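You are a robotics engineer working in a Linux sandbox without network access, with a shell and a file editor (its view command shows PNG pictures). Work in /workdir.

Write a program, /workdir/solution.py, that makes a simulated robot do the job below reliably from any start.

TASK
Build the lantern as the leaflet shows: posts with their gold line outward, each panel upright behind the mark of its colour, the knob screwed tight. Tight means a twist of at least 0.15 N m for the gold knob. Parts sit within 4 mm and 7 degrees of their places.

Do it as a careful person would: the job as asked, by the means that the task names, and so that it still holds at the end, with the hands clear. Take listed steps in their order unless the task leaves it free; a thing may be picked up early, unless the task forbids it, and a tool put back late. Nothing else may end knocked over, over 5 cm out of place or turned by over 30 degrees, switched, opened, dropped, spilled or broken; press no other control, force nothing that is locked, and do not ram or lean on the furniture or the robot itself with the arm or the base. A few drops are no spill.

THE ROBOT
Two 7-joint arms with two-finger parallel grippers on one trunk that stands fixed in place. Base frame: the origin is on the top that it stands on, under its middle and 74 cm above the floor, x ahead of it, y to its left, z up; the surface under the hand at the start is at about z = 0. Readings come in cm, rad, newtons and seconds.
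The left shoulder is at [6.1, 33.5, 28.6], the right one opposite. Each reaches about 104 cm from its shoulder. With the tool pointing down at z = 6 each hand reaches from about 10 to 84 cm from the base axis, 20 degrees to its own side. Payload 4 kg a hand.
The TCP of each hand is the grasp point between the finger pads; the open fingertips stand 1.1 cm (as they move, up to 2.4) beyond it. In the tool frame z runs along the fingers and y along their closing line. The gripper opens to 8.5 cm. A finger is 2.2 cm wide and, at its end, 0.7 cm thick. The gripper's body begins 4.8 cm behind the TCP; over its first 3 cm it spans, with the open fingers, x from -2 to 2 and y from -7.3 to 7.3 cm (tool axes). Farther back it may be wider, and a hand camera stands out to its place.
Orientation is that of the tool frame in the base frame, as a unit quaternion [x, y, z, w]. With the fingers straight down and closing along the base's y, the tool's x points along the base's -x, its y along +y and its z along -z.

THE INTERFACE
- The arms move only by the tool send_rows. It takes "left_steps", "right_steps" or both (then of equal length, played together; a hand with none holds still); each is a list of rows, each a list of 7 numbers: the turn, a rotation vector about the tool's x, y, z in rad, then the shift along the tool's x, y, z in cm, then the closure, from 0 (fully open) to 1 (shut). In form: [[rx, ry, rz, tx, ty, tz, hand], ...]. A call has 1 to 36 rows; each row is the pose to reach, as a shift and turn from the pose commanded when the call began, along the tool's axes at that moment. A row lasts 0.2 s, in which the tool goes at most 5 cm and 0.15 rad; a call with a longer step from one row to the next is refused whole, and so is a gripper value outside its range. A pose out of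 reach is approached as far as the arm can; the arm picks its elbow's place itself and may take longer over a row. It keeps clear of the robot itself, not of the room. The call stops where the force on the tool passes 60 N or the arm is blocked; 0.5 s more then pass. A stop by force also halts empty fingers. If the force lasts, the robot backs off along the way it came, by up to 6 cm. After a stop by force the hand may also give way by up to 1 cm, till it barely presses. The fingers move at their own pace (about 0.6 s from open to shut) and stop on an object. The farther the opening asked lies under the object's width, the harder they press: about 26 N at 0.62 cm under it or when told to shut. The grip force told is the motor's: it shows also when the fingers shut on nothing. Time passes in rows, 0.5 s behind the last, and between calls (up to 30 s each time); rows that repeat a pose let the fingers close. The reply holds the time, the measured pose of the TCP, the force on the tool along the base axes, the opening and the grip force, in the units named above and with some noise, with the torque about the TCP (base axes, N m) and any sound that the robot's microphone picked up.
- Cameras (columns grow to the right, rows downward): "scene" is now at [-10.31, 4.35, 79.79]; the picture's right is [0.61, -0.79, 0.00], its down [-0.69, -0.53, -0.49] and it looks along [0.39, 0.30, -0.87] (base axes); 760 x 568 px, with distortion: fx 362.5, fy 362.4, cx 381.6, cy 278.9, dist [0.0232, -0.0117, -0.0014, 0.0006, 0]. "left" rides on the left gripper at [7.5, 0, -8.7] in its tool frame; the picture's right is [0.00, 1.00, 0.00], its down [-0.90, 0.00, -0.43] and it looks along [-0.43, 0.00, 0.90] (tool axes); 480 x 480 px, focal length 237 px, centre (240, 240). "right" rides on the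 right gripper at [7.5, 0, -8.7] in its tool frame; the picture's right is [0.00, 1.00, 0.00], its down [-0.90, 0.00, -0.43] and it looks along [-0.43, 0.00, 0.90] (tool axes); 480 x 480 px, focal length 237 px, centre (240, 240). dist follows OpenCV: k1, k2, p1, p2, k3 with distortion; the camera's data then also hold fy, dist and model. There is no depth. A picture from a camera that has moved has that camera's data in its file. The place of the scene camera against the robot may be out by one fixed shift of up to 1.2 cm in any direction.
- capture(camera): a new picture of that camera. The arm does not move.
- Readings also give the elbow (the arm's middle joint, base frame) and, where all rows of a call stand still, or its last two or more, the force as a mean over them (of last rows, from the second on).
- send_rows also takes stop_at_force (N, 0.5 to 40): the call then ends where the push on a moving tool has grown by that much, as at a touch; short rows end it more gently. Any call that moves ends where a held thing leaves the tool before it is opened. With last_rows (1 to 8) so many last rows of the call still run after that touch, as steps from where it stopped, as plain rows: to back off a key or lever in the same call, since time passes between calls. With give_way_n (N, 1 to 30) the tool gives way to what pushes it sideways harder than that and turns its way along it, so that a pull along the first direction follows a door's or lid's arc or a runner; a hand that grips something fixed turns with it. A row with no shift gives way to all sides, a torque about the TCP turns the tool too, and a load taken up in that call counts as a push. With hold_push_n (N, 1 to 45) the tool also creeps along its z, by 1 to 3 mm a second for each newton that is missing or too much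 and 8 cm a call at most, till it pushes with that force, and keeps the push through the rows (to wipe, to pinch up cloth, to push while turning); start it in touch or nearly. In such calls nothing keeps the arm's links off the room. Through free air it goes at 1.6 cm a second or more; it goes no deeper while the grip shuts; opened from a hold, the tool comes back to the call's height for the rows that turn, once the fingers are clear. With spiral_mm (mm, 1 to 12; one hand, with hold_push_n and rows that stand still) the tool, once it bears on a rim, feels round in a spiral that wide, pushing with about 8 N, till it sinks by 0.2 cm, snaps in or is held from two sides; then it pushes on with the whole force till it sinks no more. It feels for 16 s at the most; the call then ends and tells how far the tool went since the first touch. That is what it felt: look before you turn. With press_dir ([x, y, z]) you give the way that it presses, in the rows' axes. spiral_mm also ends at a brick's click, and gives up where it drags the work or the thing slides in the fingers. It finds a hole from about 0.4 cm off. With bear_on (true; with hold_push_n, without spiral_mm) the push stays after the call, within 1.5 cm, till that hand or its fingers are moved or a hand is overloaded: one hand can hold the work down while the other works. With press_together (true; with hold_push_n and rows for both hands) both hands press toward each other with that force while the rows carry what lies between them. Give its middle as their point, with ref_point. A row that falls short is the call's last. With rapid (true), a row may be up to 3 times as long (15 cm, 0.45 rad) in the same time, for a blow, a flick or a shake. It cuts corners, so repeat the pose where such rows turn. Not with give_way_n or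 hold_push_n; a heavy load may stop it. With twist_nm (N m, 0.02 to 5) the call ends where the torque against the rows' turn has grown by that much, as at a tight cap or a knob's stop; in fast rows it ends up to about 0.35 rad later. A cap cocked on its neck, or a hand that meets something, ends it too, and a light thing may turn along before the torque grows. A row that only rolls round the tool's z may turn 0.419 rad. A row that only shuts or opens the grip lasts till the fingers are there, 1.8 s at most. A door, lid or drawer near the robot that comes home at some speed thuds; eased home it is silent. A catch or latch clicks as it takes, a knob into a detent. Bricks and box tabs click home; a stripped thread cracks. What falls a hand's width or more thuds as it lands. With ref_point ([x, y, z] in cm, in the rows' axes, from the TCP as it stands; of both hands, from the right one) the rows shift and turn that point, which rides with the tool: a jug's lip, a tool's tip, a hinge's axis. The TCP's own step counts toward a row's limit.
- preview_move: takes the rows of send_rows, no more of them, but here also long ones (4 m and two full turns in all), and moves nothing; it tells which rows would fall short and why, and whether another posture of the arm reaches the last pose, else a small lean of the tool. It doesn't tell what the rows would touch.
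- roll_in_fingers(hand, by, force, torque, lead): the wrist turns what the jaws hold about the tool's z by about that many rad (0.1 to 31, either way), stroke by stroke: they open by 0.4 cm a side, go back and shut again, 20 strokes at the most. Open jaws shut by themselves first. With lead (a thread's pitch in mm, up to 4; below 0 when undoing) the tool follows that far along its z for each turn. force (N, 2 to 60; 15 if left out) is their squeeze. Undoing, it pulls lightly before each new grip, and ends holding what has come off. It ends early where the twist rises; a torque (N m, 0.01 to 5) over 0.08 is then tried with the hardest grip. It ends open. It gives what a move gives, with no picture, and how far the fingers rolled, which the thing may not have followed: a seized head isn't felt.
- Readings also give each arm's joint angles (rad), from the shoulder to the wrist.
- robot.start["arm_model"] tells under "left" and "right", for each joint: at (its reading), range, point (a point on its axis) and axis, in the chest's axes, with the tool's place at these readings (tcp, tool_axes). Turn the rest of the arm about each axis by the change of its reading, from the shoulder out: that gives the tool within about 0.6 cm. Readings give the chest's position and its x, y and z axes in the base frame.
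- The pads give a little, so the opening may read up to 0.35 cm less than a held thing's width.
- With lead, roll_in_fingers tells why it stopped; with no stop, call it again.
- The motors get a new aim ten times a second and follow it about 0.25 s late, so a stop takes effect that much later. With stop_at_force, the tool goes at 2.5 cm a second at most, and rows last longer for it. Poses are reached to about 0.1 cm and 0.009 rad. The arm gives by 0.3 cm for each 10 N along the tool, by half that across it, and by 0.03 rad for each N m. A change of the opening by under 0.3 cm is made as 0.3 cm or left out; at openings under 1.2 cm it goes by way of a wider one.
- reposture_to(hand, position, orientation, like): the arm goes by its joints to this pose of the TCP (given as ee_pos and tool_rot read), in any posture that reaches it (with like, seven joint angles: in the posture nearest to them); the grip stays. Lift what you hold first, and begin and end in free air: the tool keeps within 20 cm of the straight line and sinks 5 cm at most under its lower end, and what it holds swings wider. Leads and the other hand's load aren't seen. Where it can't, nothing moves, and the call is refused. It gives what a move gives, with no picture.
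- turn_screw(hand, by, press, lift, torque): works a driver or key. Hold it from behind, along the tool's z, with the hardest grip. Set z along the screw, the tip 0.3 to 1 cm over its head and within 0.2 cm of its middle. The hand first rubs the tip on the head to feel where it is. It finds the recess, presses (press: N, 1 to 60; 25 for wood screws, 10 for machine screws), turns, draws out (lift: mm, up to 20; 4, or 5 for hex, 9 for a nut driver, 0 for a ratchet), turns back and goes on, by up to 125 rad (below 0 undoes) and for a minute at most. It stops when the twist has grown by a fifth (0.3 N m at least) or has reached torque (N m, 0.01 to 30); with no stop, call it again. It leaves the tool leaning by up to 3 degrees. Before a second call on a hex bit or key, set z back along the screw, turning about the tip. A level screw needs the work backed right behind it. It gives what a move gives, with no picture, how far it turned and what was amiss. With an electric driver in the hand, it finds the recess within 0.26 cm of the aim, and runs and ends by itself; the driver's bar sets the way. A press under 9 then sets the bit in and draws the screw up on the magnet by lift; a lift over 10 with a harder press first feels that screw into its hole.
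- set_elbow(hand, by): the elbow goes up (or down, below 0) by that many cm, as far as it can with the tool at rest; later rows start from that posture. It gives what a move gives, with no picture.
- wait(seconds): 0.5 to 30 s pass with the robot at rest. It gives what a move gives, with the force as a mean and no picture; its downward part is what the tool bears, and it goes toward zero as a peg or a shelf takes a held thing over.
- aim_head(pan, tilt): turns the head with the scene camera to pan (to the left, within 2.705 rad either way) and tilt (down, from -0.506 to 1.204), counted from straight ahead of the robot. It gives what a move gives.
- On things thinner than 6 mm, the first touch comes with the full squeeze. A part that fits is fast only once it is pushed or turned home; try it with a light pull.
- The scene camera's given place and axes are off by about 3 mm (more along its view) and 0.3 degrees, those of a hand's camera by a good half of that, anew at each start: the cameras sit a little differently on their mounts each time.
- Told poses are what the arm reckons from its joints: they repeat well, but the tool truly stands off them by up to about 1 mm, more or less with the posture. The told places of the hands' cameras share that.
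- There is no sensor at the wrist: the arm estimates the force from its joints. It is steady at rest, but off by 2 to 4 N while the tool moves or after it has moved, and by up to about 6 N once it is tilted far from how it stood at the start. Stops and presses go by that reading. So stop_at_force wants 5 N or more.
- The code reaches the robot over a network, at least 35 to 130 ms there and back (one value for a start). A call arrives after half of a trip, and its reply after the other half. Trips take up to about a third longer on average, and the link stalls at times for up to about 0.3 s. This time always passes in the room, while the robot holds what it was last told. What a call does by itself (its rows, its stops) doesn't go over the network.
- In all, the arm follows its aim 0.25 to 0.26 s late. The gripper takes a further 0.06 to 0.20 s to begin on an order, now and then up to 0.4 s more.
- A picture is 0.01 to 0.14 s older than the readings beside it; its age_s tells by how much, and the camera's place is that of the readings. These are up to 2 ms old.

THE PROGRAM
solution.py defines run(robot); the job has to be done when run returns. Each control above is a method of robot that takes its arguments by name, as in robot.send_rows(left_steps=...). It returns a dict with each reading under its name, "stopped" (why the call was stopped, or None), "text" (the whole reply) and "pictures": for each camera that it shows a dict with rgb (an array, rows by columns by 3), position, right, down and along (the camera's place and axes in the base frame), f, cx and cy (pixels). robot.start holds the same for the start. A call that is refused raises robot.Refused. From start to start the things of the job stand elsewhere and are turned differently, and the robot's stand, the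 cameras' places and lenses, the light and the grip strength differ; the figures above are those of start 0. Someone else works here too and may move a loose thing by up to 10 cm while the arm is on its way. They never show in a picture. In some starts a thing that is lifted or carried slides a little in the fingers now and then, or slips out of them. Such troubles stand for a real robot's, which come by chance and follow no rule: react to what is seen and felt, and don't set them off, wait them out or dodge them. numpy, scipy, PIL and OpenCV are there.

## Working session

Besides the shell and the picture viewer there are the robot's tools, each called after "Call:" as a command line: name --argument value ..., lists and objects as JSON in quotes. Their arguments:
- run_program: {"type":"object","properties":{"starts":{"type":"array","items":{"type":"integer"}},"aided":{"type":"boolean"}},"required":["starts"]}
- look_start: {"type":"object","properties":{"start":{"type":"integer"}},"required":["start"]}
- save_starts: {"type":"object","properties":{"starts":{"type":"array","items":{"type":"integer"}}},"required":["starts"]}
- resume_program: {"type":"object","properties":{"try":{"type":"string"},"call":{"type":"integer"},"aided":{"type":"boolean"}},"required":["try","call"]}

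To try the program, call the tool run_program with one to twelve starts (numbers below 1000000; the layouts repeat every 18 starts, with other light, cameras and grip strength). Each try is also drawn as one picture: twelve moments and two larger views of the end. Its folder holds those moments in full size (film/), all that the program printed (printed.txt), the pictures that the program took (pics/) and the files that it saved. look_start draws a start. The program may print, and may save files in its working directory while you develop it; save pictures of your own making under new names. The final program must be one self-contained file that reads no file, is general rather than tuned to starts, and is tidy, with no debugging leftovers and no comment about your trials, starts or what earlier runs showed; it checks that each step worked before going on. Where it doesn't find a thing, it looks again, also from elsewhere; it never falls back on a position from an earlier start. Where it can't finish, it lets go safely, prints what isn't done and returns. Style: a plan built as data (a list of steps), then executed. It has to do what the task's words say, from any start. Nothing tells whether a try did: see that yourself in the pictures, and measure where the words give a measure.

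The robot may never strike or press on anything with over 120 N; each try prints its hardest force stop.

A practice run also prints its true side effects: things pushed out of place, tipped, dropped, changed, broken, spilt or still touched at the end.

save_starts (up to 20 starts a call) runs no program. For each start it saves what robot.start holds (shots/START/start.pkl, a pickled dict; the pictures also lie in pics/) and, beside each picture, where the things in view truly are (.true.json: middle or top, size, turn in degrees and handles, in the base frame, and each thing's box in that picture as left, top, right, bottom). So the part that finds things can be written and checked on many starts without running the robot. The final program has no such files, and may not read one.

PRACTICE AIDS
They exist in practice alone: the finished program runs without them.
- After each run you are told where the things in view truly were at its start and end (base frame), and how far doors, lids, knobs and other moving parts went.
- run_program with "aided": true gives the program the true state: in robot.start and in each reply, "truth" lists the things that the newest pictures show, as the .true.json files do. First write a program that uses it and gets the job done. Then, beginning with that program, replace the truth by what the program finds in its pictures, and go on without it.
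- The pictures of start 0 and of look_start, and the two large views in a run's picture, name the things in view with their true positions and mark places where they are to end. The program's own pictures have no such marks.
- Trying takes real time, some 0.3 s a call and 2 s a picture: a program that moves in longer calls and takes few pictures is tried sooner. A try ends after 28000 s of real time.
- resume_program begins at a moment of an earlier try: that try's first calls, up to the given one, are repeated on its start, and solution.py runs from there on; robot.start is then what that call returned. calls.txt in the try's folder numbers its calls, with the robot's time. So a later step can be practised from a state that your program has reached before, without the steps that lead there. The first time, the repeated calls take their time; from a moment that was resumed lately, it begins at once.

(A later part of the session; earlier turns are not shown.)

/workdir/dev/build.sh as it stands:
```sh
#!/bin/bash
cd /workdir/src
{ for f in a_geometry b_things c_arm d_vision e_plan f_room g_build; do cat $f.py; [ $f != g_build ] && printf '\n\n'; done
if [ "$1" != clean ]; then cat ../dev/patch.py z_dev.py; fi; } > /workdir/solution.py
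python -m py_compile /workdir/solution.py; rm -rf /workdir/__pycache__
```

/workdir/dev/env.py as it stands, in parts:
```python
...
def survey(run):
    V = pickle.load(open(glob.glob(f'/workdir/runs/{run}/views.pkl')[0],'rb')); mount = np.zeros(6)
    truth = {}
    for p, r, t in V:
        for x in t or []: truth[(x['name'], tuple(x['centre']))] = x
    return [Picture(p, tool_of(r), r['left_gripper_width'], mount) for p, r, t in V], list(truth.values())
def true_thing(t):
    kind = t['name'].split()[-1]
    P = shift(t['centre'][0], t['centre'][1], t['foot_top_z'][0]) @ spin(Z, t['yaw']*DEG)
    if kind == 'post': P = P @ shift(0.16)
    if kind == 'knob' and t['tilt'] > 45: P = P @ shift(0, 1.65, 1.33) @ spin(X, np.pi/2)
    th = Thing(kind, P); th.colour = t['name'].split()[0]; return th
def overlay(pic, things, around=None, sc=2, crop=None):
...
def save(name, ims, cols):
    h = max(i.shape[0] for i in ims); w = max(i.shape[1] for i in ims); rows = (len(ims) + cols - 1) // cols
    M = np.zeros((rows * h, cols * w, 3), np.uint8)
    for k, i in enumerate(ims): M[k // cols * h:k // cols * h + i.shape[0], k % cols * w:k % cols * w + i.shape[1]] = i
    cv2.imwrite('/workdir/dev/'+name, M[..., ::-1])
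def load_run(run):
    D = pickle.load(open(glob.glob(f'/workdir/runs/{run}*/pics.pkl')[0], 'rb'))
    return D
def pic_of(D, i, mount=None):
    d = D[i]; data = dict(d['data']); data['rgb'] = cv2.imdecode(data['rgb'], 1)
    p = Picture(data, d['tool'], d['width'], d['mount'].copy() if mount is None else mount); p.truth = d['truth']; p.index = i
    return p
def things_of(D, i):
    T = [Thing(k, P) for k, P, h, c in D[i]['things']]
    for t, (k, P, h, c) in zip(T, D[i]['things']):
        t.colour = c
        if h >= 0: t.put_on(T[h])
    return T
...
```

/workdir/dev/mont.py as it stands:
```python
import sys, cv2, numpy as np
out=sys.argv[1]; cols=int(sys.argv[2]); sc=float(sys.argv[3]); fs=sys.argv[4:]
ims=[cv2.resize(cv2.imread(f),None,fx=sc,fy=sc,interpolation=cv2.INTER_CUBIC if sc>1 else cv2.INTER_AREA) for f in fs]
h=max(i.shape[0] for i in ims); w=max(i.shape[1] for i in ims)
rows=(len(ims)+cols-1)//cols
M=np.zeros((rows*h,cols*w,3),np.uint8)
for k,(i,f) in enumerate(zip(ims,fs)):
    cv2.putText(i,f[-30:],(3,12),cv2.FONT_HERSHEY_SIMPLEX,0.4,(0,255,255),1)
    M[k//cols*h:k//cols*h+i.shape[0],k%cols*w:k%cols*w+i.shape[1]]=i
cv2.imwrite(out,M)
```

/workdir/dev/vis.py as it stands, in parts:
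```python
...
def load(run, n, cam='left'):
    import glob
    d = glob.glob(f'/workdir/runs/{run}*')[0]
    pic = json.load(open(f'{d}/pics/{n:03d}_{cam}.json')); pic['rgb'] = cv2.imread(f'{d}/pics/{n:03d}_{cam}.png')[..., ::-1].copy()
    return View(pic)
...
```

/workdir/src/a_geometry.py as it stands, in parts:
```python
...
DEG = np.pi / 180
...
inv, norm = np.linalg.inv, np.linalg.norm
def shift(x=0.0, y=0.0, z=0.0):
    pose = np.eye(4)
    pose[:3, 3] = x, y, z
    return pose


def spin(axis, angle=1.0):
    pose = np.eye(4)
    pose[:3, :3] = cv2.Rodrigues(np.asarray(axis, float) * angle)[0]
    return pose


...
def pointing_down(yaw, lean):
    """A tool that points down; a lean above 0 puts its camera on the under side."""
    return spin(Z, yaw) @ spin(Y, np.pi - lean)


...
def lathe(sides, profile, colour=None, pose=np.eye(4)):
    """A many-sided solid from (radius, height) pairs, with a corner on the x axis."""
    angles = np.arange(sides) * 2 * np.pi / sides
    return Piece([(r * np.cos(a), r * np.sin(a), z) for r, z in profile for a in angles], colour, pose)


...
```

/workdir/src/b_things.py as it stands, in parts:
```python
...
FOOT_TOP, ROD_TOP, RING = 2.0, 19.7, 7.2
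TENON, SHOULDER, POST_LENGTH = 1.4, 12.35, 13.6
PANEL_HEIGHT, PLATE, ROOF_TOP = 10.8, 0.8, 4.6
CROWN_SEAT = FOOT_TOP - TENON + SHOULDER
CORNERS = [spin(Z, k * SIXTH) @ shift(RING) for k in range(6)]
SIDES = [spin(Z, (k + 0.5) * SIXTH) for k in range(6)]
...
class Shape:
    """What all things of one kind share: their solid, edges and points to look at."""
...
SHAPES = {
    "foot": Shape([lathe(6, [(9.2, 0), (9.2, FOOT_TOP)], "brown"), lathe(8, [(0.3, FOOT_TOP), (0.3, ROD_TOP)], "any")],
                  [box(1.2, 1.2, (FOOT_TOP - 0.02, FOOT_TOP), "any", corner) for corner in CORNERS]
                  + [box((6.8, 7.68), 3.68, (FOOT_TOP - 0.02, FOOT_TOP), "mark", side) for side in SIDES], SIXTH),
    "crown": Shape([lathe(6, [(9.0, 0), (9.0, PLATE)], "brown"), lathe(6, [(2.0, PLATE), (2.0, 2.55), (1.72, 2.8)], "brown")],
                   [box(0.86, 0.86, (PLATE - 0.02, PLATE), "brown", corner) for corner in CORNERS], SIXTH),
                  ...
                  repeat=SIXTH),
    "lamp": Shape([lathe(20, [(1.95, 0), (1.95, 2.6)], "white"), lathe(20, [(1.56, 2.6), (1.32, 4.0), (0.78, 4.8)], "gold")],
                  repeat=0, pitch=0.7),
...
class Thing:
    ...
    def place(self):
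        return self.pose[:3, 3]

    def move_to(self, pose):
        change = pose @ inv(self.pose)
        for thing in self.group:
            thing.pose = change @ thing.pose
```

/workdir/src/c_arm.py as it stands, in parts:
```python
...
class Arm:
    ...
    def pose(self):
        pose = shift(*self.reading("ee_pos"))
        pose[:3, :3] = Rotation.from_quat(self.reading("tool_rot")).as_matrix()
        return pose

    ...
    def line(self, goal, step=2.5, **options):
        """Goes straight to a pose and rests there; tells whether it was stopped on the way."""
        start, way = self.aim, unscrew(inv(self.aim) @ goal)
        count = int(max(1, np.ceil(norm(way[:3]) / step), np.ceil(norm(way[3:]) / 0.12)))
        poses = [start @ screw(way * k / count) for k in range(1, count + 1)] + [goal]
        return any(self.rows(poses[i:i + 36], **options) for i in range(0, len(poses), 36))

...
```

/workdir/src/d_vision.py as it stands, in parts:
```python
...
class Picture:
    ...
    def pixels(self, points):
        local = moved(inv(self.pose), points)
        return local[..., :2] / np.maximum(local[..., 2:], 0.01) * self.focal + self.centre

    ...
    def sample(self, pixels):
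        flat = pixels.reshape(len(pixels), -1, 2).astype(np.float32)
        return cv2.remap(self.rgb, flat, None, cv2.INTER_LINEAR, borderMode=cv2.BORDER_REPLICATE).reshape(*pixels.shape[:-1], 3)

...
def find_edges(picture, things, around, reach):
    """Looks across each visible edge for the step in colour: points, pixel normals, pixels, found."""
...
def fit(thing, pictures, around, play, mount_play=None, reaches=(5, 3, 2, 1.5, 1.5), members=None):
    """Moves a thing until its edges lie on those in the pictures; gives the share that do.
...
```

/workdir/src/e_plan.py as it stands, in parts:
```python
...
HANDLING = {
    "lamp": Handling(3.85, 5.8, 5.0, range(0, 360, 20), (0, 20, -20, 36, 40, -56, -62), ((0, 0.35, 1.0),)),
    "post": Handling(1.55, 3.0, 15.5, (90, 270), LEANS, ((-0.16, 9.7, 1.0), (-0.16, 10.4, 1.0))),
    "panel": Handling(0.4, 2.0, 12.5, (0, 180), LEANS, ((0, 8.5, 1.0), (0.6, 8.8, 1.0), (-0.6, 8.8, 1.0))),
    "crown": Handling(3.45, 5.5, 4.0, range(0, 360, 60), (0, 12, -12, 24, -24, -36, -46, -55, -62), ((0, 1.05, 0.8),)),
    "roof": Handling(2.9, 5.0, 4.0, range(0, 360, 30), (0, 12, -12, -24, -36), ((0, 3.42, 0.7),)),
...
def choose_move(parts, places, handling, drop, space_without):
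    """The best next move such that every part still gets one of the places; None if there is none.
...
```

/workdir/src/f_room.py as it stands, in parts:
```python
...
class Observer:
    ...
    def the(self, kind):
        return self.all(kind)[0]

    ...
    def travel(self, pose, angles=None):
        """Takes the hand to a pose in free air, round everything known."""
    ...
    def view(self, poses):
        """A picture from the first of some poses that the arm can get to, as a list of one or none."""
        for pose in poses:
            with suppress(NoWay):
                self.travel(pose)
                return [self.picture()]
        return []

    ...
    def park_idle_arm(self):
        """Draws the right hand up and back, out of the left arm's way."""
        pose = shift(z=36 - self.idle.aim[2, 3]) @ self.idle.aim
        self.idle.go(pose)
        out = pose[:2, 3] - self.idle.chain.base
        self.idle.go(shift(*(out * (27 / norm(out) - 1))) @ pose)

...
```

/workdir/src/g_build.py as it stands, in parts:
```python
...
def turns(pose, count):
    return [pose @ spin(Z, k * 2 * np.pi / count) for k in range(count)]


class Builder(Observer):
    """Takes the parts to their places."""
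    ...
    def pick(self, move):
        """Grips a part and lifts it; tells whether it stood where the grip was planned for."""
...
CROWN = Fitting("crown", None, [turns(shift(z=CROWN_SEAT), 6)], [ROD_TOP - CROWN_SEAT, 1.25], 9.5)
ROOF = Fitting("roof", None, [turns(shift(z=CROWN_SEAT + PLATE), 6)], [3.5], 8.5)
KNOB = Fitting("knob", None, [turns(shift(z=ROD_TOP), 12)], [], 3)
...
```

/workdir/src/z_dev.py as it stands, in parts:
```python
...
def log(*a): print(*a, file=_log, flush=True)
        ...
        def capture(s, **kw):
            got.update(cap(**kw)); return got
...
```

```bash
cd /workdir; L=runs/014_start3/log.txt; awk '/READ_FOOT/{f=1} /ASSEMBLE.*post/{exit} f' $L | cut -c1-150; grep -c TOUCH $L; awk '/ASSEMBLE.*crown/{f=1} f' $L | cut -c1-150 | head -40
```

```text
READ_FOOT #19
  fit foot [10, 11, 12] share 0.48 d [0.09 0.17 0.00] [0 0 1] z 0.00 TRUE-est [0.22 0.05 0.05] yaw 0.4 tilt 0
  fit foot [10, 11, 12] share 0.92 d [0.12 -0.09 0.00] [0 0 -2] z 0.00 TRUE-est [0.07 0.01 0.05] yaw 0.5 tilt 0
READ_POSTS #32
  fit post rack [13, 14] share 0.79 d [0.15 -0.24 0.00] [0 0 7] z 0.00 
0.15 0.76 0.29 0.92 0.08 0.87 0.41 0.57 0.57 0.66 0.45 0.57 READ_PANELS #36
  fit panel rack [15, 16] share 0.69 d [0.19 0.14 0.00] [0 0 -2] z 0.00 
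  agree panel rack 0.54
ASSEMBLE #41 lamp
 moves lamp ['3.3@40'] q [-0.17 1.17 0.00 1.02 0.68 1.30 0.91] [-0.73 0.91 0.00 1.63 -0.79 1.03 -0.67] 1.8s
  fit lamp [17, 18] share 0.57 d [-0.15 0.38 0.00] [0 0 -5] z 0.00 TRUE-est [0.23 -0.16 0.00] yaw 0.0 tilt 0
  fit foot [19, 20] share 0.91 d [0.03 0.01 0.00] [0 0 -0] z 0.00 TRUE-est [0.06 -0.02 0.05] yaw 0.5 tilt 0
  fit lamp [21] share 0.25 d [0.00 0.00 0.04] [-0 0 0] z 22.08 TRUE-est [-0.11 0.28 -0.08] yaw -0.0 tilt 0
LOWER #62
   #65 send t147 [51.77 48.52 22.55] e [0.03 0.05 0.59] F [0 2 2] w 3.8 TOUCH
  fit lamp [22] share 0.26 d [0.00 -0.00 0.01] [0 0 -0] z 20.34 TRUE-est [-0.10 0.32 -0.14] yaw -0.0 tilt 0
CHECK_SEATED #74 lamp
  fit foot [23, 24] share 0.78 d [0.05 0.03 0.00] [0 0 -3] z 0.00 TRUE-est [-0.05 0.02 0.05] yaw -0.4 tilt 0
  fit lamp [23, 24] share 0.51 d [0.05 0.00 0.11] [-1 -3 -0] z 2.11 TRUE-est [-0.01 0.12 -0.11] yaw 0.0 tilt 0
34
ASSEMBLE #480 crown
 moves crown ['0.6@12'] q [-0.48 1.22 0.00 0.65 0.12 1.10 2.57] [-0.22 0.45 0.00 1.80 0.20 0.74 2.32] 0.0s
  fit crown [123, 124] share 0.92 d [0.54 -0.06 0.00] [0 0 -68] z 0.00 TRUE-est [0.03 -0.00 0.00] yaw 0.0 tilt 0
  fit foot [125, 126] share 0.59 d [-0.03 -0.00 0.00] [0 0 3] z 0.00 TRUE-est [0.07 0.02 0.05] yaw -0.4 tilt 0
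  agree foot 0.42
  fit crown [127] share 0.91 d [-0.01 0.03 0.06] [-0 0 1] z 22.48 TRUE-est [0.01 -0.00 -0.08] yaw -0.4 tilt 0
LOWER #499
   #506 send t910 [51.84 47.52 16.58] e [0.08 0.00 0.40] F [0 -0 0] w 3.44 TOUCH
CHECK_SEATED #508 crown
  fit foot [128, 129] share 0.83 d [0.10 -0.02 0.00] [0 0 -0] z 0.00 TRUE-est [-0.00 -0.05 0.05] yaw -0.4 tilt 0
  agree foot 0.31
  fit crown [128, 129] share 0.86 d [-0.05 -0.03 0.11] [-1 4 2] z 13.06 TRUE-est [0.00 0.00 -0.06] yaw -0.5 tilt 0
ASSEMBLE #512 roof
 moves roof ['2.0@12'] q [0.19 0.49 0.00 2.31 0.01 0.56 0.02] [-0.38 0.64 0.00 1.33 -0.11 1.35 -0.50] 0.7s
  fit roof [130, 131] share 0.85 d [0.22 0.00 0.00] [0 0 0] z 0.00 TRUE-est [0.01 0.02 0.00] yaw -0.1 tilt 0
  fit foot [132, 133, 134] share 0.68 d [0.01 -0.02 0.00] [0 0 -11] z 0.00 TRUE-est [-0.03 -0.04 0.05] yaw 0.3 tilt 0
  agree foot 0.24
  fit roof [135] share 0.92 d [0.02 -0.05 -0.01] [0 0 3] z 22.22 TRUE-est [-0.00 -0.03 -0.02] yaw 0.4 tilt 0
LOWER #533
   #538 send t962 [52.24 48.15 20.47] e [0.02 0.05 1.04] F [-1 1 0] w 2.96 TOUCH
  fit roof [136] share 0.93 d [0.04 0.03 -0.01] [0 -1 0] z 15.03 TRUE-est [-0.04 -0.05 -0.03] yaw 0.2 tilt 0
   #543 send t967 [52.38 48.05 20.51] e [0.02 -0.03 1.07] F [-0 -0 0] w 2.96 TOUCH
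  fit roof [137] share 0.94 d [0.02 -0.07 0.04] [-0 -0 1] z 15.00 TRUE-est [-0.01 -0.02 -0.00] yaw 0.2 tilt 0
   #548 send t972 [52.19 48.09 20.46] e [-0.01 -0.05 1.06] F [0 0 0] w 2.96 TOUCH
  fit roof [138] share 0.93 d [-0.03 0.07 -0.03] [0 0 1] z 14.99 TRUE-est [-0.03 -0.04 0.01] yaw -0.4 tilt 1
   #553 send t977 [52.15 48.08 20.48] e [-0.00 -0.01 1.05] F [0 -0 0] w 2.96 TOUCH
  fit roof [139] share 0.92 d [0.03 -0.01 -0.01] [0 -1 1] z 15.03 TRUE-est [-0.03 -0.01 -0.03] yaw 0.1 tilt 0
   #557 send t980 [52.23 47.99 20.47] e [-0.03 0.02 0.24] F [0 0 1] w 2.96 TOUCH
  fit roof [140] share 0.94 d [-0.00 0.01 0.01] [1 0 0] z 14.98 TRUE-est [0.02 -0.07 0.02] yaw 0.0 tilt 0
   #562 send t985 [52.40 48.09 20.48] e [-0.06 0.02 1.06] F [-2 0 0] w 2.96 TOUCH
  fit roof [141] share 0.93 d [0.02 -0.01 0.02] [0 -0 2] z 14.87 TRUE-est [0.01 -0.05 0.03] yaw -0.5 tilt 0
   #567 send t990 [52.38 48.14 20.50] e [-0.02 -0.05 1.10] F [-2 -1 -1] w 2.96 TOUCH
  fit roof [142] share 0.94 d [-0.02 0.04 0.00] [1 -0 -2] z 14.97 TRUE-est [-0.04 -0.01 0.03] yaw -0.5 tilt 0
   #571 send t994 [52.38 48.17 20.48] e [0.09 -0.12 0.28] F [-2 -1 -1] w 2.96 TOUCH
  fit roof [143] share 0.92 d [0.03 -0.05 -0.01] [0 -0 1] z 15.04 TRUE-est [-0.06 -0.08 -0.04] yaw 0.2 tilt 0
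   #576 send t999 [52.22 48.20 20.49] e [0.11 0.02 1.08] F [0 -1 -1] w 2.96 TOUCH
  fit roof [144] share 0.91 d [-0.04 -0.00 0.01] [0 0 2] z 15.04 TRUE-est [0.00 -0.01 -0.04] yaw -0.3 tilt 0
   #581 send t1004 [52.09 48.06 20.48] e [0.06 -0.01 1.08] F [3 -1 -1] w 2.96 TOUCH
  fit roof [145] share 0.93 d [0.01 0.05 0.01] [0 0 -1] z 15.00 TRUE-est [-0.01 -0.07 0.00] yaw 0.2 tilt 1
   #586 send t1008 [52.09 48.02 20.49] e [-0.05 0.08 1.09] F [3 2 -1] w 2.96 TOUCH
```

```bash
cd /workdir; ls runs/014_start3/film; cat > dev/t9.py <<'EOF'
exec(open('/workdir/dev/env.py').read())
D = load_run('014_start3'); ims=[]
for i in (17,18,22,133,134,140):
    p = pic_of(D,i); T = things_of(D,i+1); 
    k = 'lamp' if i<30 else 'roof' if i>134 else 'foot'; th=[t for t in T if t.kind==k][0]
    ims.append(cv2.resize(overlay(p, [th] if i<30 else [], sc=4, crop=(th.place+(0,0,2 if k!='foot' else 10), 70 if i<30 else 150)), (440,440), interpolation=cv2.INTER_AREA))
save('o.png', ims, 3)
EOF
python dev/t9.py; ls dev/*.png
```

```text
00_0s.png
01_48s.png
02_84s.png
03_126s.png
04_185s.png
05_266s.png
06_334s.png
07_463s.png
08_635s.png
09_834s.png
10_925s.png
11_1066s.png
dev/a.png
dev/b.png
dev/m1.png
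dev/m2.png
dev/o.png
```

View /workdir/dev/o.png

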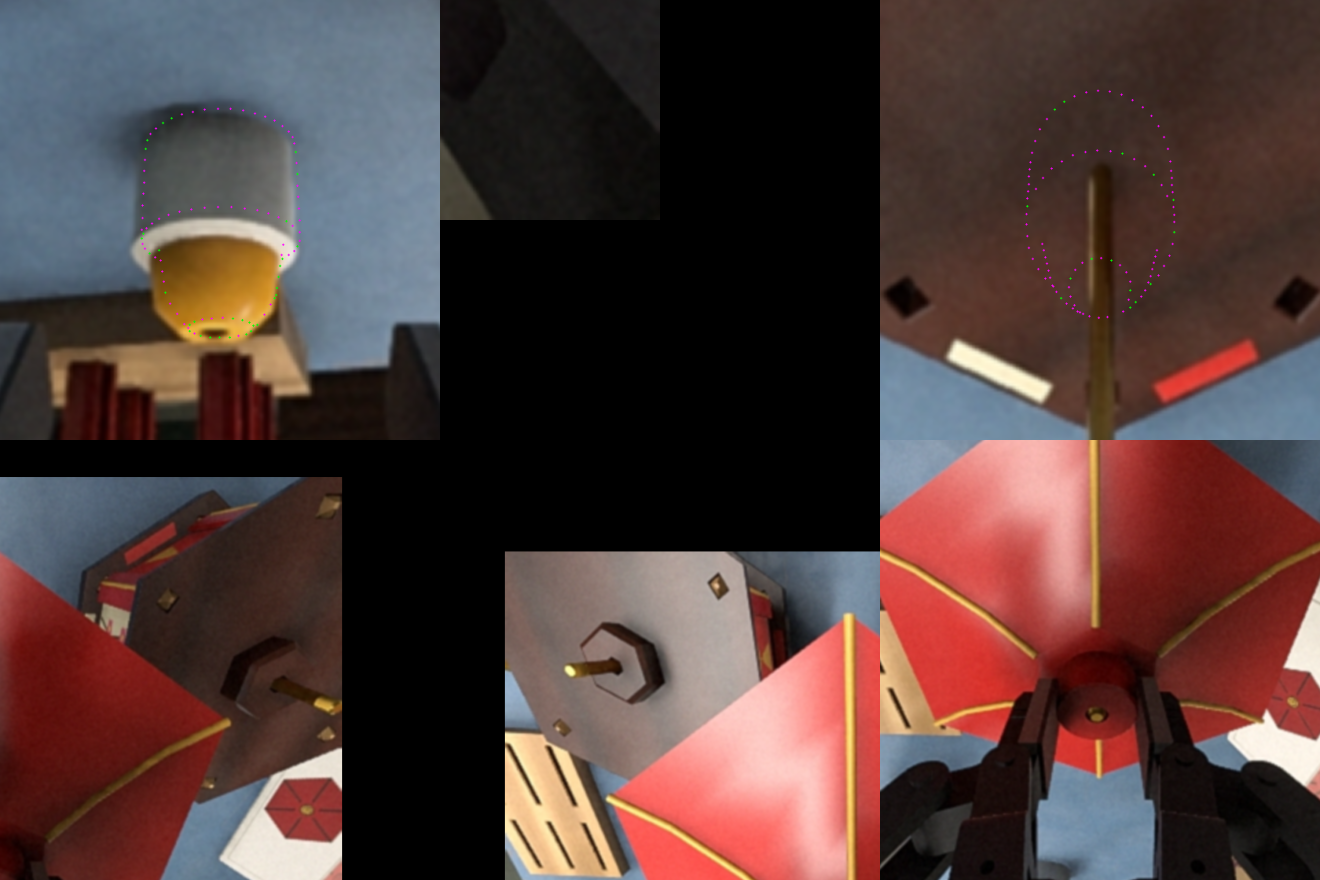

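```bash
cd /workdir; cp dev/patch.py dev/patch_knob.py; cat > dev/patch.py <<'EOF'

DEV_WRAP = ['survey']
def frame(z, x):
    z = np.array(z, float); z /= norm(z); x = np.array(x, float); x -= z * (x @ z); x /= norm(x)
    P = np.eye(4); P[:3, :3] = np.c_[x, np.cross(z, x), z]; return P
def run(robot):
    job = Builder(robot); job.park_idle_arm(); job.survey()
    L = job.the('leaflet').pose
    for k, (y, z) in enumerate(((8, 12), (-10, 12), (8, 5))):
        try:
            job.view([L @ shift(7 - z * 0.53 + 9, y, z + 7) @ pointing_down(np.pi + r, -l * DEG if r else l * DEG) for r, l in ((0, 40), (np.pi, 55), (0, 25))])
            cv2.imwrite('leaf%d.png' % k, robot.capture(camera='left')['pictures']['left']['rgb'][..., ::-1])
        except Trouble as e: log(e)
    roof = job.the('roof')
    for _ in range(3):
        if job.pick(choose_move([roof], [[roof.pose]], HANDLING['roof'], 4, job.space)[0]): break
    job.travel(shift(38, 22, 38) @ pointing_down(0, 0))
    P = shift(38, 18, 38) @ frame((0, -1, 0), (0, 0, 1))
    job.travel(P)
    for k, (p, z) in enumerate((((38, -6, 36), (0, 1, 0.45)), ((30, -4, 36), (0.4, 1, 0.5)))):
        Q = shift(*p) @ frame(z, (0, 0, 1))
        robot.reposture_to(hand='right', position=Q[:3, 3].tolist(), orientation=Rotation.from_matrix(Q[:3, :3]).as_quat().tolist())
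        d = robot.capture(camera='right'); pickle.dump((d, job.arm.pose @ job.load.pose), open('under%d.pkl' % k, 'wb'))
        cv2.imwrite('under%d.png' % k, d['pictures']['right']['rgb'][..., ::-1])
EOF
dev/build.sh
```

```text
(no output)
```

Call:
run_program --starts '[3]' --aided true

```text
start 3: the program ran to its end; ended at 96 s after 48 calls; force stops 0; side effects: lantern roof is still touched; picture: runs/015_start3/film.png
truly, at the start (base frame, cm): lantern foot middle [52.1, 47.7, 9.9], turned 53.0 degrees; lantern lamp middle [58.9, 62.2, 2.4], turned 121.0 degrees; lantern post middle [57.7, 83.1, 7.6], turned 132.0 degrees; red lantern panel middle [25.3, 55.4, 6.0], turned -130.0 degrees; lantern post middle [53.6, 79.4, 7.6], turned 132.0 degrees; cream lantern panel middle [19.9, 48.9, 6.0], turned -130.0 degrees; lantern post middle [49.5, 75.7, 7.6], turned 132.0 degrees; red lantern panel middle [28.4, 52.8, 6.0], turned -130.0 degrees; lantern post middle [61.0, 79.4, 7.6], turned 132.0 degrees; cream lantern panel middle [23.0, 46.4, 6.0], turned -130.0 degrees; lantern post middle [57.0, 75.7, 7.6], turned 132.0 degrees; red lantern panel middle [31.4, 50.2, 6.0], turned -130.0 degrees; lantern post middle [52.9, 72.0, 7.6], turned 132.0 degrees; cream lantern panel middle [26.0, 43.8, 6.0], turned -130.0 degrees; lantern crown middle [71.6, 71.4, 1.4], turned -126.0 degrees; lantern roof middle [29.4, 28.9, 2.3], turned -133.0 degrees
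truly, at the end (base frame, cm): lantern foot middle [52.1, 47.7, 9.9], turned 53.0 degrees; lantern lamp middle [58.9, 62.2, 2.4], turned 121.0 degrees; lantern post middle [57.7, 83.1, 7.6], turned 132.0 degrees; red lantern panel middle [25.3, 55.4, 6.0], turned -130.0 degrees; lantern post middle [53.6, 79.4, 7.6], turned 132.0 degrees; cream lantern panel middle [19.9, 48.9, 6.0], turned -130.0 degrees; lantern post middle [49.5, 75.7, 7.6], turned 132.0 degrees; red lantern panel middle [28.4, 52.8, 6.0], turned -130.0 degrees; cream lantern panel middle [23.0, 46.4, 6.0], turned -130.0 degrees; lantern post middle [57.0, 75.7, 7.6], turned 132.0 degrees; red lantern panel middle [31.4, 50.2, 6.0], turned -130.0 degrees; lantern post middle [52.9, 72.0, 7.6], turned 132.0 degrees; cream lantern panel middle [26.0, 43.8, 6.0], turned -130.0 degrees; lantern crown middle [71.6, 71.4, 1.4], turned -126.0 degrees; lantern roof middle [38.0, 14.3, 37.1], turned 0.0 degrees; gold knob middle [38.4, 57.9, 1.7], turned -137.0 degrees
(Q[:3, :3]).as_quat().tolist())
    ~~~~~~~~~~~~~~~~~~^^^^^^^^^^^^^^^^^^^^^^^^^^^^^^^^^^^^^^^^^^^^^^^^^^^^^^^^^^^^^^^^^^^^^^^^^^^^^^^^^^^^^^^^^^^^^^^^^^^^^^^^^^
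           ~~~~~~~~~~~~^^
Refused: it found no way there; nothing moved
```

```bash
cd /workdir; ls runs/015_start3; python dev/mont.py dev/o.png 3 1 runs/015_start3/leaf*.png runs/015_start3/film/11*.png
```

```text
calls.txt
film
film.png
leaf0.png
leaf1.png
leaf2.png
log.txt
pics
pics.pkl
printed.txt
solution.py
```

View /workdir/dev/o.png

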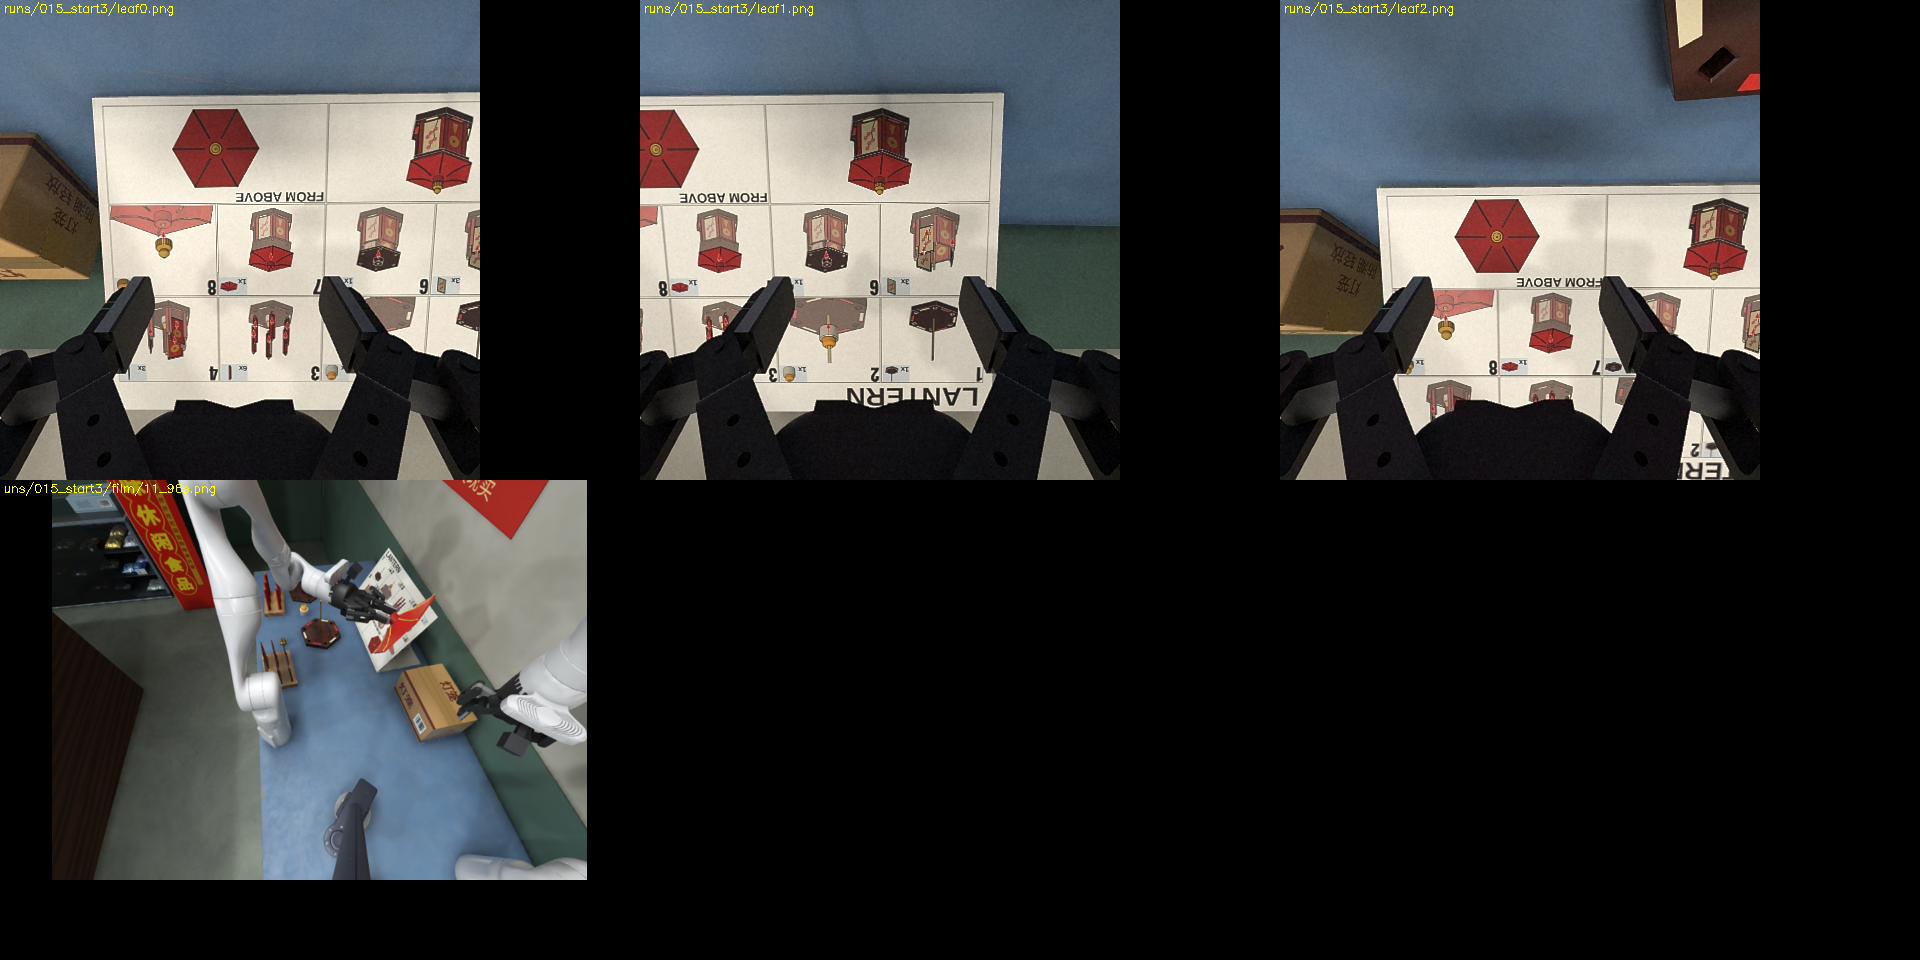

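```bash
cd /workdir; python - <<'EOF'
import cv2, numpy as np
a=cv2.imread('runs/015_start3/leaf0.png')[195:295,100:225][::-1,::-1]; b=cv2.imread('runs/015_start3/leaf1.png')[100:200,180:305][::-1,::-1]
cv2.imwrite('dev/o.png', np.hstack([cv2.resize(x,None,fx=5,fy=5,interpolation=cv2.INTER_CUBIC) for x in (a,b)]))
EOF
tail -3 runs/015_start3/calls.txt
cat > dev/patch.py <<'EOF'

DEV_WRAP = []
def frame(z, x):
    z = np.array(z, float); z /= norm(z); x = np.array(x, float); x -= z * (x @ z); x /= norm(x)
    P = np.eye(4); P[:3, :3] = np.c_[x, np.cross(z, x), z]; return P
def run(robot):
    log(list(robot.start))
    for k, (p, z, x) in enumerate((((28, -4, 38), (0.5, 1, -0.3), (0, 0, 1)), ((30, -4, 38), (0.3, 1, 0.2), (0, 0, 1)), ((30, -4, 38), (0.3, 1, 0.), (1, 0, 0)), ((30, -4, 38), (0.5, 1, -0.3), (0, 0, -1)))):
        Q = shift(*p) @ frame(z, x)
        try: robot.reposture_to(hand='right', position=Q[:3, 3].tolist(), orientation=Rotation.from_matrix(Q[:3, :3]).as_quat().tolist())
        except robot.Refused as e: log(e); continue
        d = robot.capture(camera='right')
        cv2.imwrite('under%d.png' % k, d['pictures']['right']['rgb'][..., ::-1])
EOF
dev/build.sh
```

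```text
45 91.4 s reposture_to
46 93.8 s reposture_to
47 96.2 s reposture_to
```

View /workdir/dev/o.png

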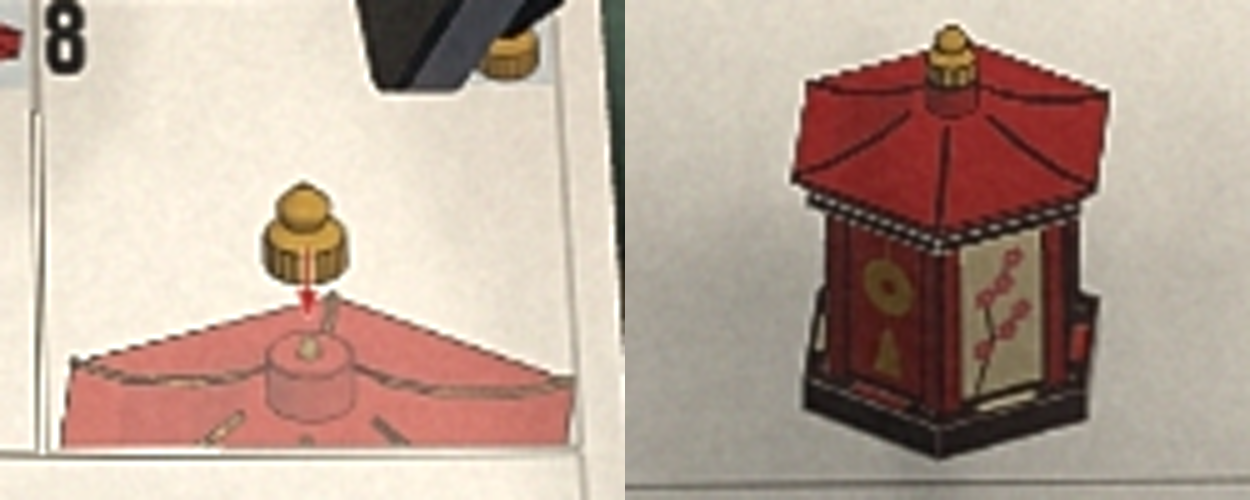

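Call:
resume_program --try "015_start3" --call 47

```text
start 3: the program ran to its end; ended at 97 s after 4 calls; force stops 0; side effects: lantern roof is still touched; picture: runs/016_start3/film.png
truly, at the start (base frame, cm): lantern foot middle [52.1, 47.7, 9.9], turned 53.0 degrees; lantern lamp middle [58.9, 62.2, 2.4], turned 121.0 degrees; lantern post middle [57.7, 83.1, 7.6], turned 132.0 degrees; red lantern panel middle [25.3, 55.4, 6.0], turned -130.0 degrees; lantern post middle [53.6, 79.4, 7.6], turned 132.0 degrees; cream lantern panel middle [19.9, 48.9, 6.0], turned -130.0 degrees; lantern post middle [49.5, 75.7, 7.6], turned 132.0 degrees; red lantern panel middle [28.4, 52.8, 6.0], turned -130.0 degrees; lantern post middle [61.0, 79.4, 7.6], turned 132.0 degrees; cream lantern panel middle [23.0, 46.4, 6.0], turned -130.0 degrees; lantern post middle [57.0, 75.7, 7.6], turned 132.0 degrees; red lantern panel middle [31.4, 50.2, 6.0], turned -130.0 degrees; lantern post middle [52.9, 72.0, 7.6], turned 132.0 degrees; cream lantern panel middle [26.0, 43.8, 6.0], turned -130.0 degrees; lantern crown middle [71.6, 71.4, 1.4], turned -126.0 degrees; lantern roof middle [29.4, 28.9, 2.3], turned -133.0 degrees
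truly, at the end (base frame, cm): lantern foot middle [52.1, 47.7, 9.9], turned 53.0 degrees; lantern lamp middle [58.9, 62.2, 2.4], turned 121.0 degrees; lantern post middle [57.7, 83.1, 7.6], turned 132.0 degrees; red lantern panel middle [25.3, 55.4, 6.0], turned -130.0 degrees; lantern post middle [53.6, 79.4, 7.6], turned 132.0 degrees; cream lantern panel middle [19.9, 48.9, 6.0], turned -130.0 degrees; lantern post middle [49.5, 75.7, 7.6], turned 132.0 degrees; red lantern panel middle [28.4, 52.8, 6.0], turned -130.0 degrees; cream lantern panel middle [23.0, 46.4, 6.0], turned -130.0 degrees; lantern post middle [57.0, 75.7, 7.6], turned 132.0 degrees; red lantern panel middle [31.4, 50.2, 6.0], turned -130.0 degrees; lantern post middle [52.9, 72.0, 7.6], turned 132.0 degrees; cream lantern panel middle [26.0, 43.8, 6.0], turned -130.0 degrees; lantern crown middle [71.6, 71.4, 1.4], turned -126.0 degrees; lantern roof middle [38.0, 14.3, 37.0], turned 0.0 degrees; gold knob middle [38.4, 57.9, 1.7], turned -137.0 degrees
```

```bash
cd /workdir; head -c 600 runs/016_start3/log.txt; cat > dev/t9.py <<'EOF'
exec(open('/workdir/dev/env.py').read())
D = load_run('014_start3'); D2 = load_run('013_start3'); ims=[]
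# side-on rectified view of the lamp / knob about its true axis
def rect(p, c, half=3, top=6, s=70):
    out = p.pose[:3,3]-c; out[2]=0; out/=norm(out); side=np.cross(Z,out)
    u,v = np.meshgrid(np.arange(-half,half,1/s), np.arange(top,-1.5,-1/s))
    im = np.clip(p.sample(p.pixels(c+u[...,None]*side+v[...,None]*Z)),0,255).astype(np.uint8)
    for z in range(0,6): cv2.line(im,(0,int((top-z)*s)),(12,int((top-z)*s)),(0,255,0))
    return im
for DD,i in ((D,17),(D2,13),(D2,14),(D,21)):
    p = pic_of(DD,i); t=[t for t in p.truth if 'lamp' in t['name']][0]; th=true_thing(t); print(t)
    ims.append(cv2.resize(overlay(p,[th],sc=5,crop=(th.place+(0,0,2.4),50 if i<20 else 75)),(500,500),interpolation=cv2.INTER_AREA))
save('o.png', ims, 4)
EOF
python dev/t9.py
```

```text
['stopped', 'text', 'time_s', 'left_ee_pos', 'left_tool_rot', 'left_wrist_force', 'left_ft_torque', 'left_gripper_width', 'left_finger_force', 'left_joint angles', 'left_elbow', 'right_ee_pos', 'right_tool_rot', 'right_wrist_force', 'right_ft_torque', 'right_gripper_width', 'right_finger_force', 'right_joint angles', 'right_elbow', 'chest position', 'chest axes', 'head pan, tilt', 'pictures', 'arm_model']
it found no way there; nothing moved
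it found no way there; nothing moved
it found no way there; nothing moved
it found no way there; nothing moved
END mount [] cpu 1 wall 1
{'name': 'lantern lamp', 'centre': [58.9, 62.2, 2.4], 'size': [4.0, 3.8, 4.8], 'yaw': 121.0, 'tilt': 0, 'foot_top_z': [0.0, 4.8]}
{'name': 'lantern lamp', 'centre': [58.9, 62.2, 2.4], 'size': [4.0, 3.8, 4.8], 'yaw': 121.0, 'tilt': 0, 'foot_top_z': [0.0, 4.8]}
{'name': 'lantern lamp', 'centre': [58.9, 62.2, 2.4], 'size': [4.0, 3.8, 4.8], 'yaw': 121.0, 'tilt': 0, 'foot_top_z': [0.0, 4.8]}
{'name': 'lantern lamp', 'centre': [51.9, 48.0, 24.4], 'size': [4.0, 3.8, 4.8], 'yaw': -67.0, 'tilt': 0, 'foot_top_z': [22.0, 26.8]}
```

View /workdir/dev/o.png

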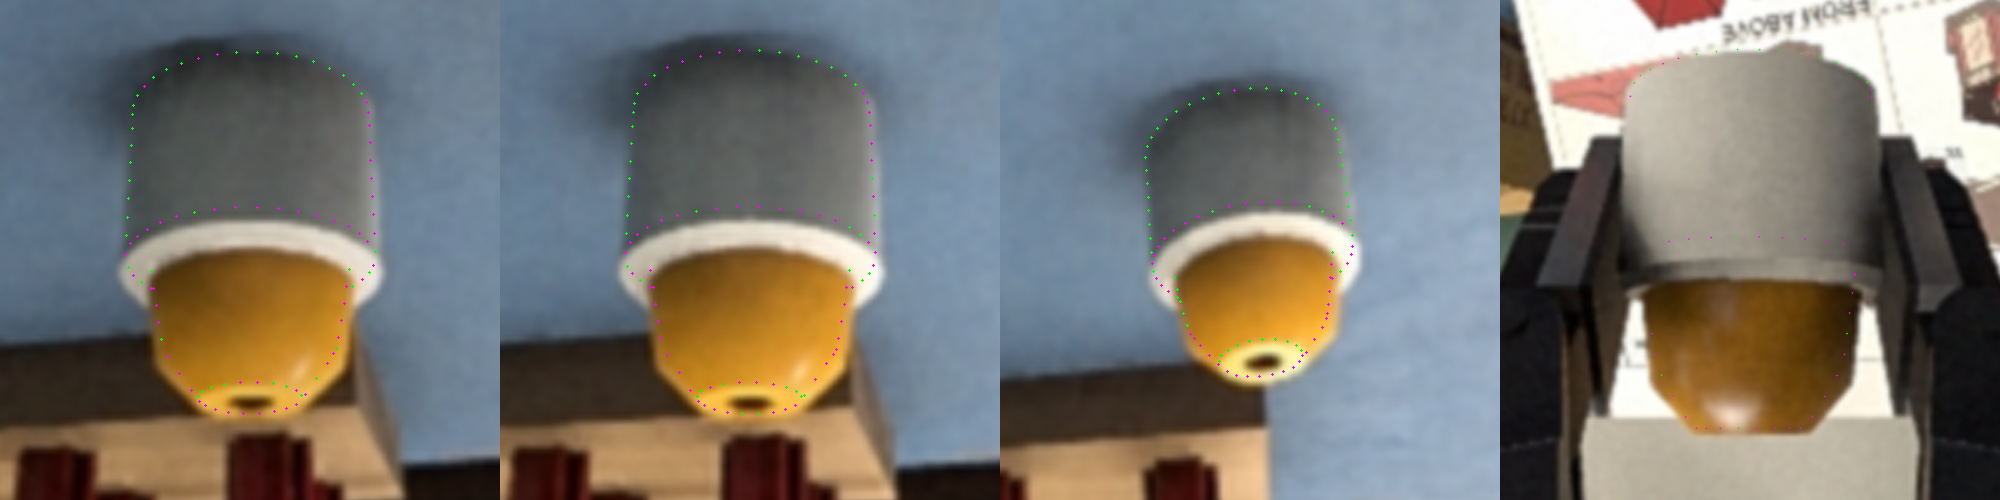

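```bash
cd /workdir; cat > dev/t9.py <<'EOF'
exec(open('/workdir/dev/env.py').read())
from scipy.optimize import least_squares
D = load_run('014_start3'); D2 = load_run('013_start3')
def lamp(v): return Shape([lathe(24, [(v[0], 0), (v[0], v[1])], "white"), lathe(24, [(v[2], v[1]), (v[3], v[4]), (v[5], 4.8)], "gold")], repeat=0, pitch=0.7)
groups = [[pic_of(D,17), pic_of(D2,13), pic_of(D2,14)], [pic_of(D,21)], [pic_of(D2,17)]]
def score(v, show=False):
    SHAPES['lamp'] = lamp(v); tot = []; ims=[]
    for g, pics in enumerate(groups):
        th = true_thing([t for t in pics[0].truth if 'lamp' in t['name']][0]); p0 = th.place.copy()
        fit(th, pics, [th], (.05,.05,.03,0,0,0), reaches=(4,2))
        for p in pics:
            pt, n, px, f = find_edges(p, [th], [th], 3); m = ((px - p.pixels(pt))*n).sum(1)
            tot.append(np.mean(np.exp(-(m/1.2)**2)*f))
            if show: ims.append(cv2.resize(overlay(p,[th],sc=5,crop=(th.place+(0,0,2.4),50 if g==0 else 75)),(400,400),interpolation=cv2.INTER_AREA))
        if show: print(th.place - p0)
    if show: save('o.png', ims[:4], 4); print(tot)
    return np.mean(tot)
v = np.array([2.0, 2.9, 1.6, 1.42, 4.1, 0.8]); best = score(v); print(best)
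for step in (.1,.05,.03,.02):
    for i in range(6):
        for s in (1,-1):
            while True:
                w = v.copy(); w[i] += s*step; sc = score(w)
                if sc > best: v, best = w, sc
                else: break
print(v, best); score(v, True)
EOF
python dev/t9.py
```

```text
0.6806819003287432
[2.03 2.83 1.63 1.46 4.17 0.88] 0.8397884075502594
[-0.036  0.014  0.026]
[ 0.018 -0.028  0.034]
[ 0.01  -0.051  0.069]
[np.float64(0.8966148559765444), np.float64(0.8747511012669555), np.float64(0.8641300866344499), np.float64(0.8267756898428652), np.float64(0.7366703040304821)]
```

View /workdir/dev/o.png

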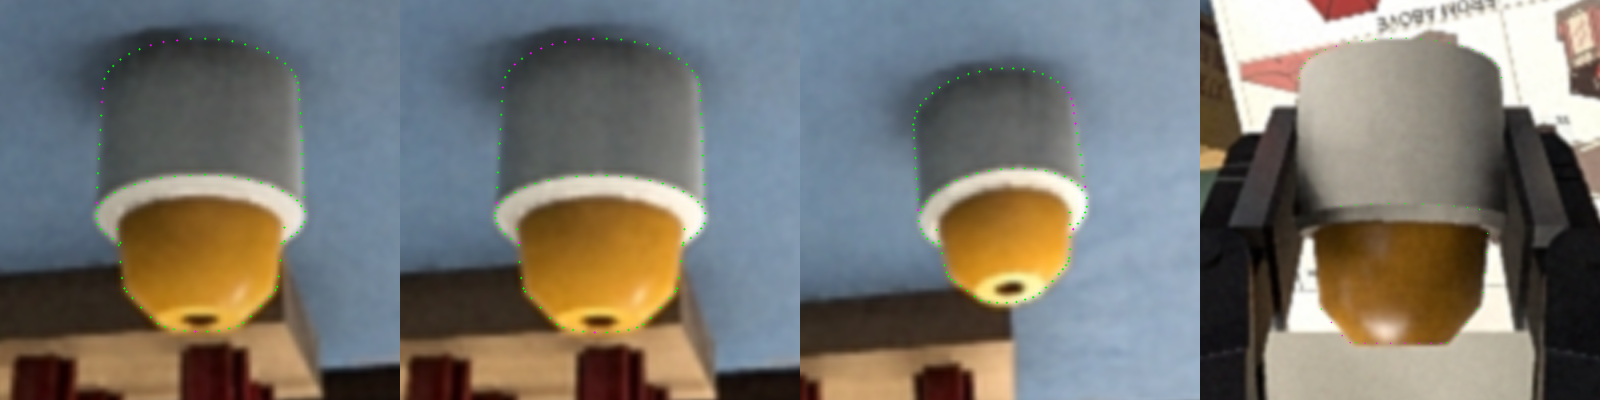

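```bash
cd /workdir; python - <<'EOF'
p='src/b_things.py'; s=open(p).read()
s=s.replace('''Shape([lathe(20, [(1.95, 0), (1.95, 2.6)], "white"), lathe(20, [(1.56, 2.6), (1.32, 4.0), (0.78, 4.8)], "gold")],''','''Shape([lathe(24, [(2.02, 0), (2.02, 2.8)], "white"), lathe(24, [(1.62, 2.8), (1.45, 4.2), (0.87, 4.8)], "gold")],''')
s=s.replace("CROWN_SEAT = FOOT_TOP - TENON + SHOULDER\n","CROWN_SEAT, ROOF_SEAT = FOOT_TOP - TENON + SHOULDER, 14.5\n")
open(p,'w').write(s)
p='src/g_build.py'; s=open(p).read()
s=s.replace("[turns(shift(z=CROWN_SEAT + PLATE), 6)], [3.5], 8.5","[turns(shift(z=ROOF_SEAT), 6)], [ROD_TOP - ROOF_SEAT, 1.25], 7.5")
open(p,'w').write(s)
EOF
cat > dev/t9.py <<'EOF'
exec(open('/workdir/dev/env.py').read())
D = load_run('014_start3'); ims=[]; T = things_of(D,15); rack=[t for t in T if t.kind=='post rack'][0]
pics=[pic_of(D,i) for i in (13,14)]
for p in pics: ims.append(overlay(p, [], sc=4, crop=(rack.place+(0,0,8), 85)))
save('o.png', ims, 2)
for post in rack.load:
    out=[]
    for flip in (0,np.pi):
        P0=post.pose; post.move_to(P0@spin(Z,flip)); out.append(fit(post,pics,T,(.1,.1,0,0,0,.02),reaches=(2,1.5))); post.move_to(P0)
    print(np.round(out,2))
EOF
python dev/t9.py
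```

```text
[0.85 0.47]
[0.8 0.5]
[0.82 0.55]
[0.8  0.56]
[0.83 0.53]
[0.84 0.65]
```

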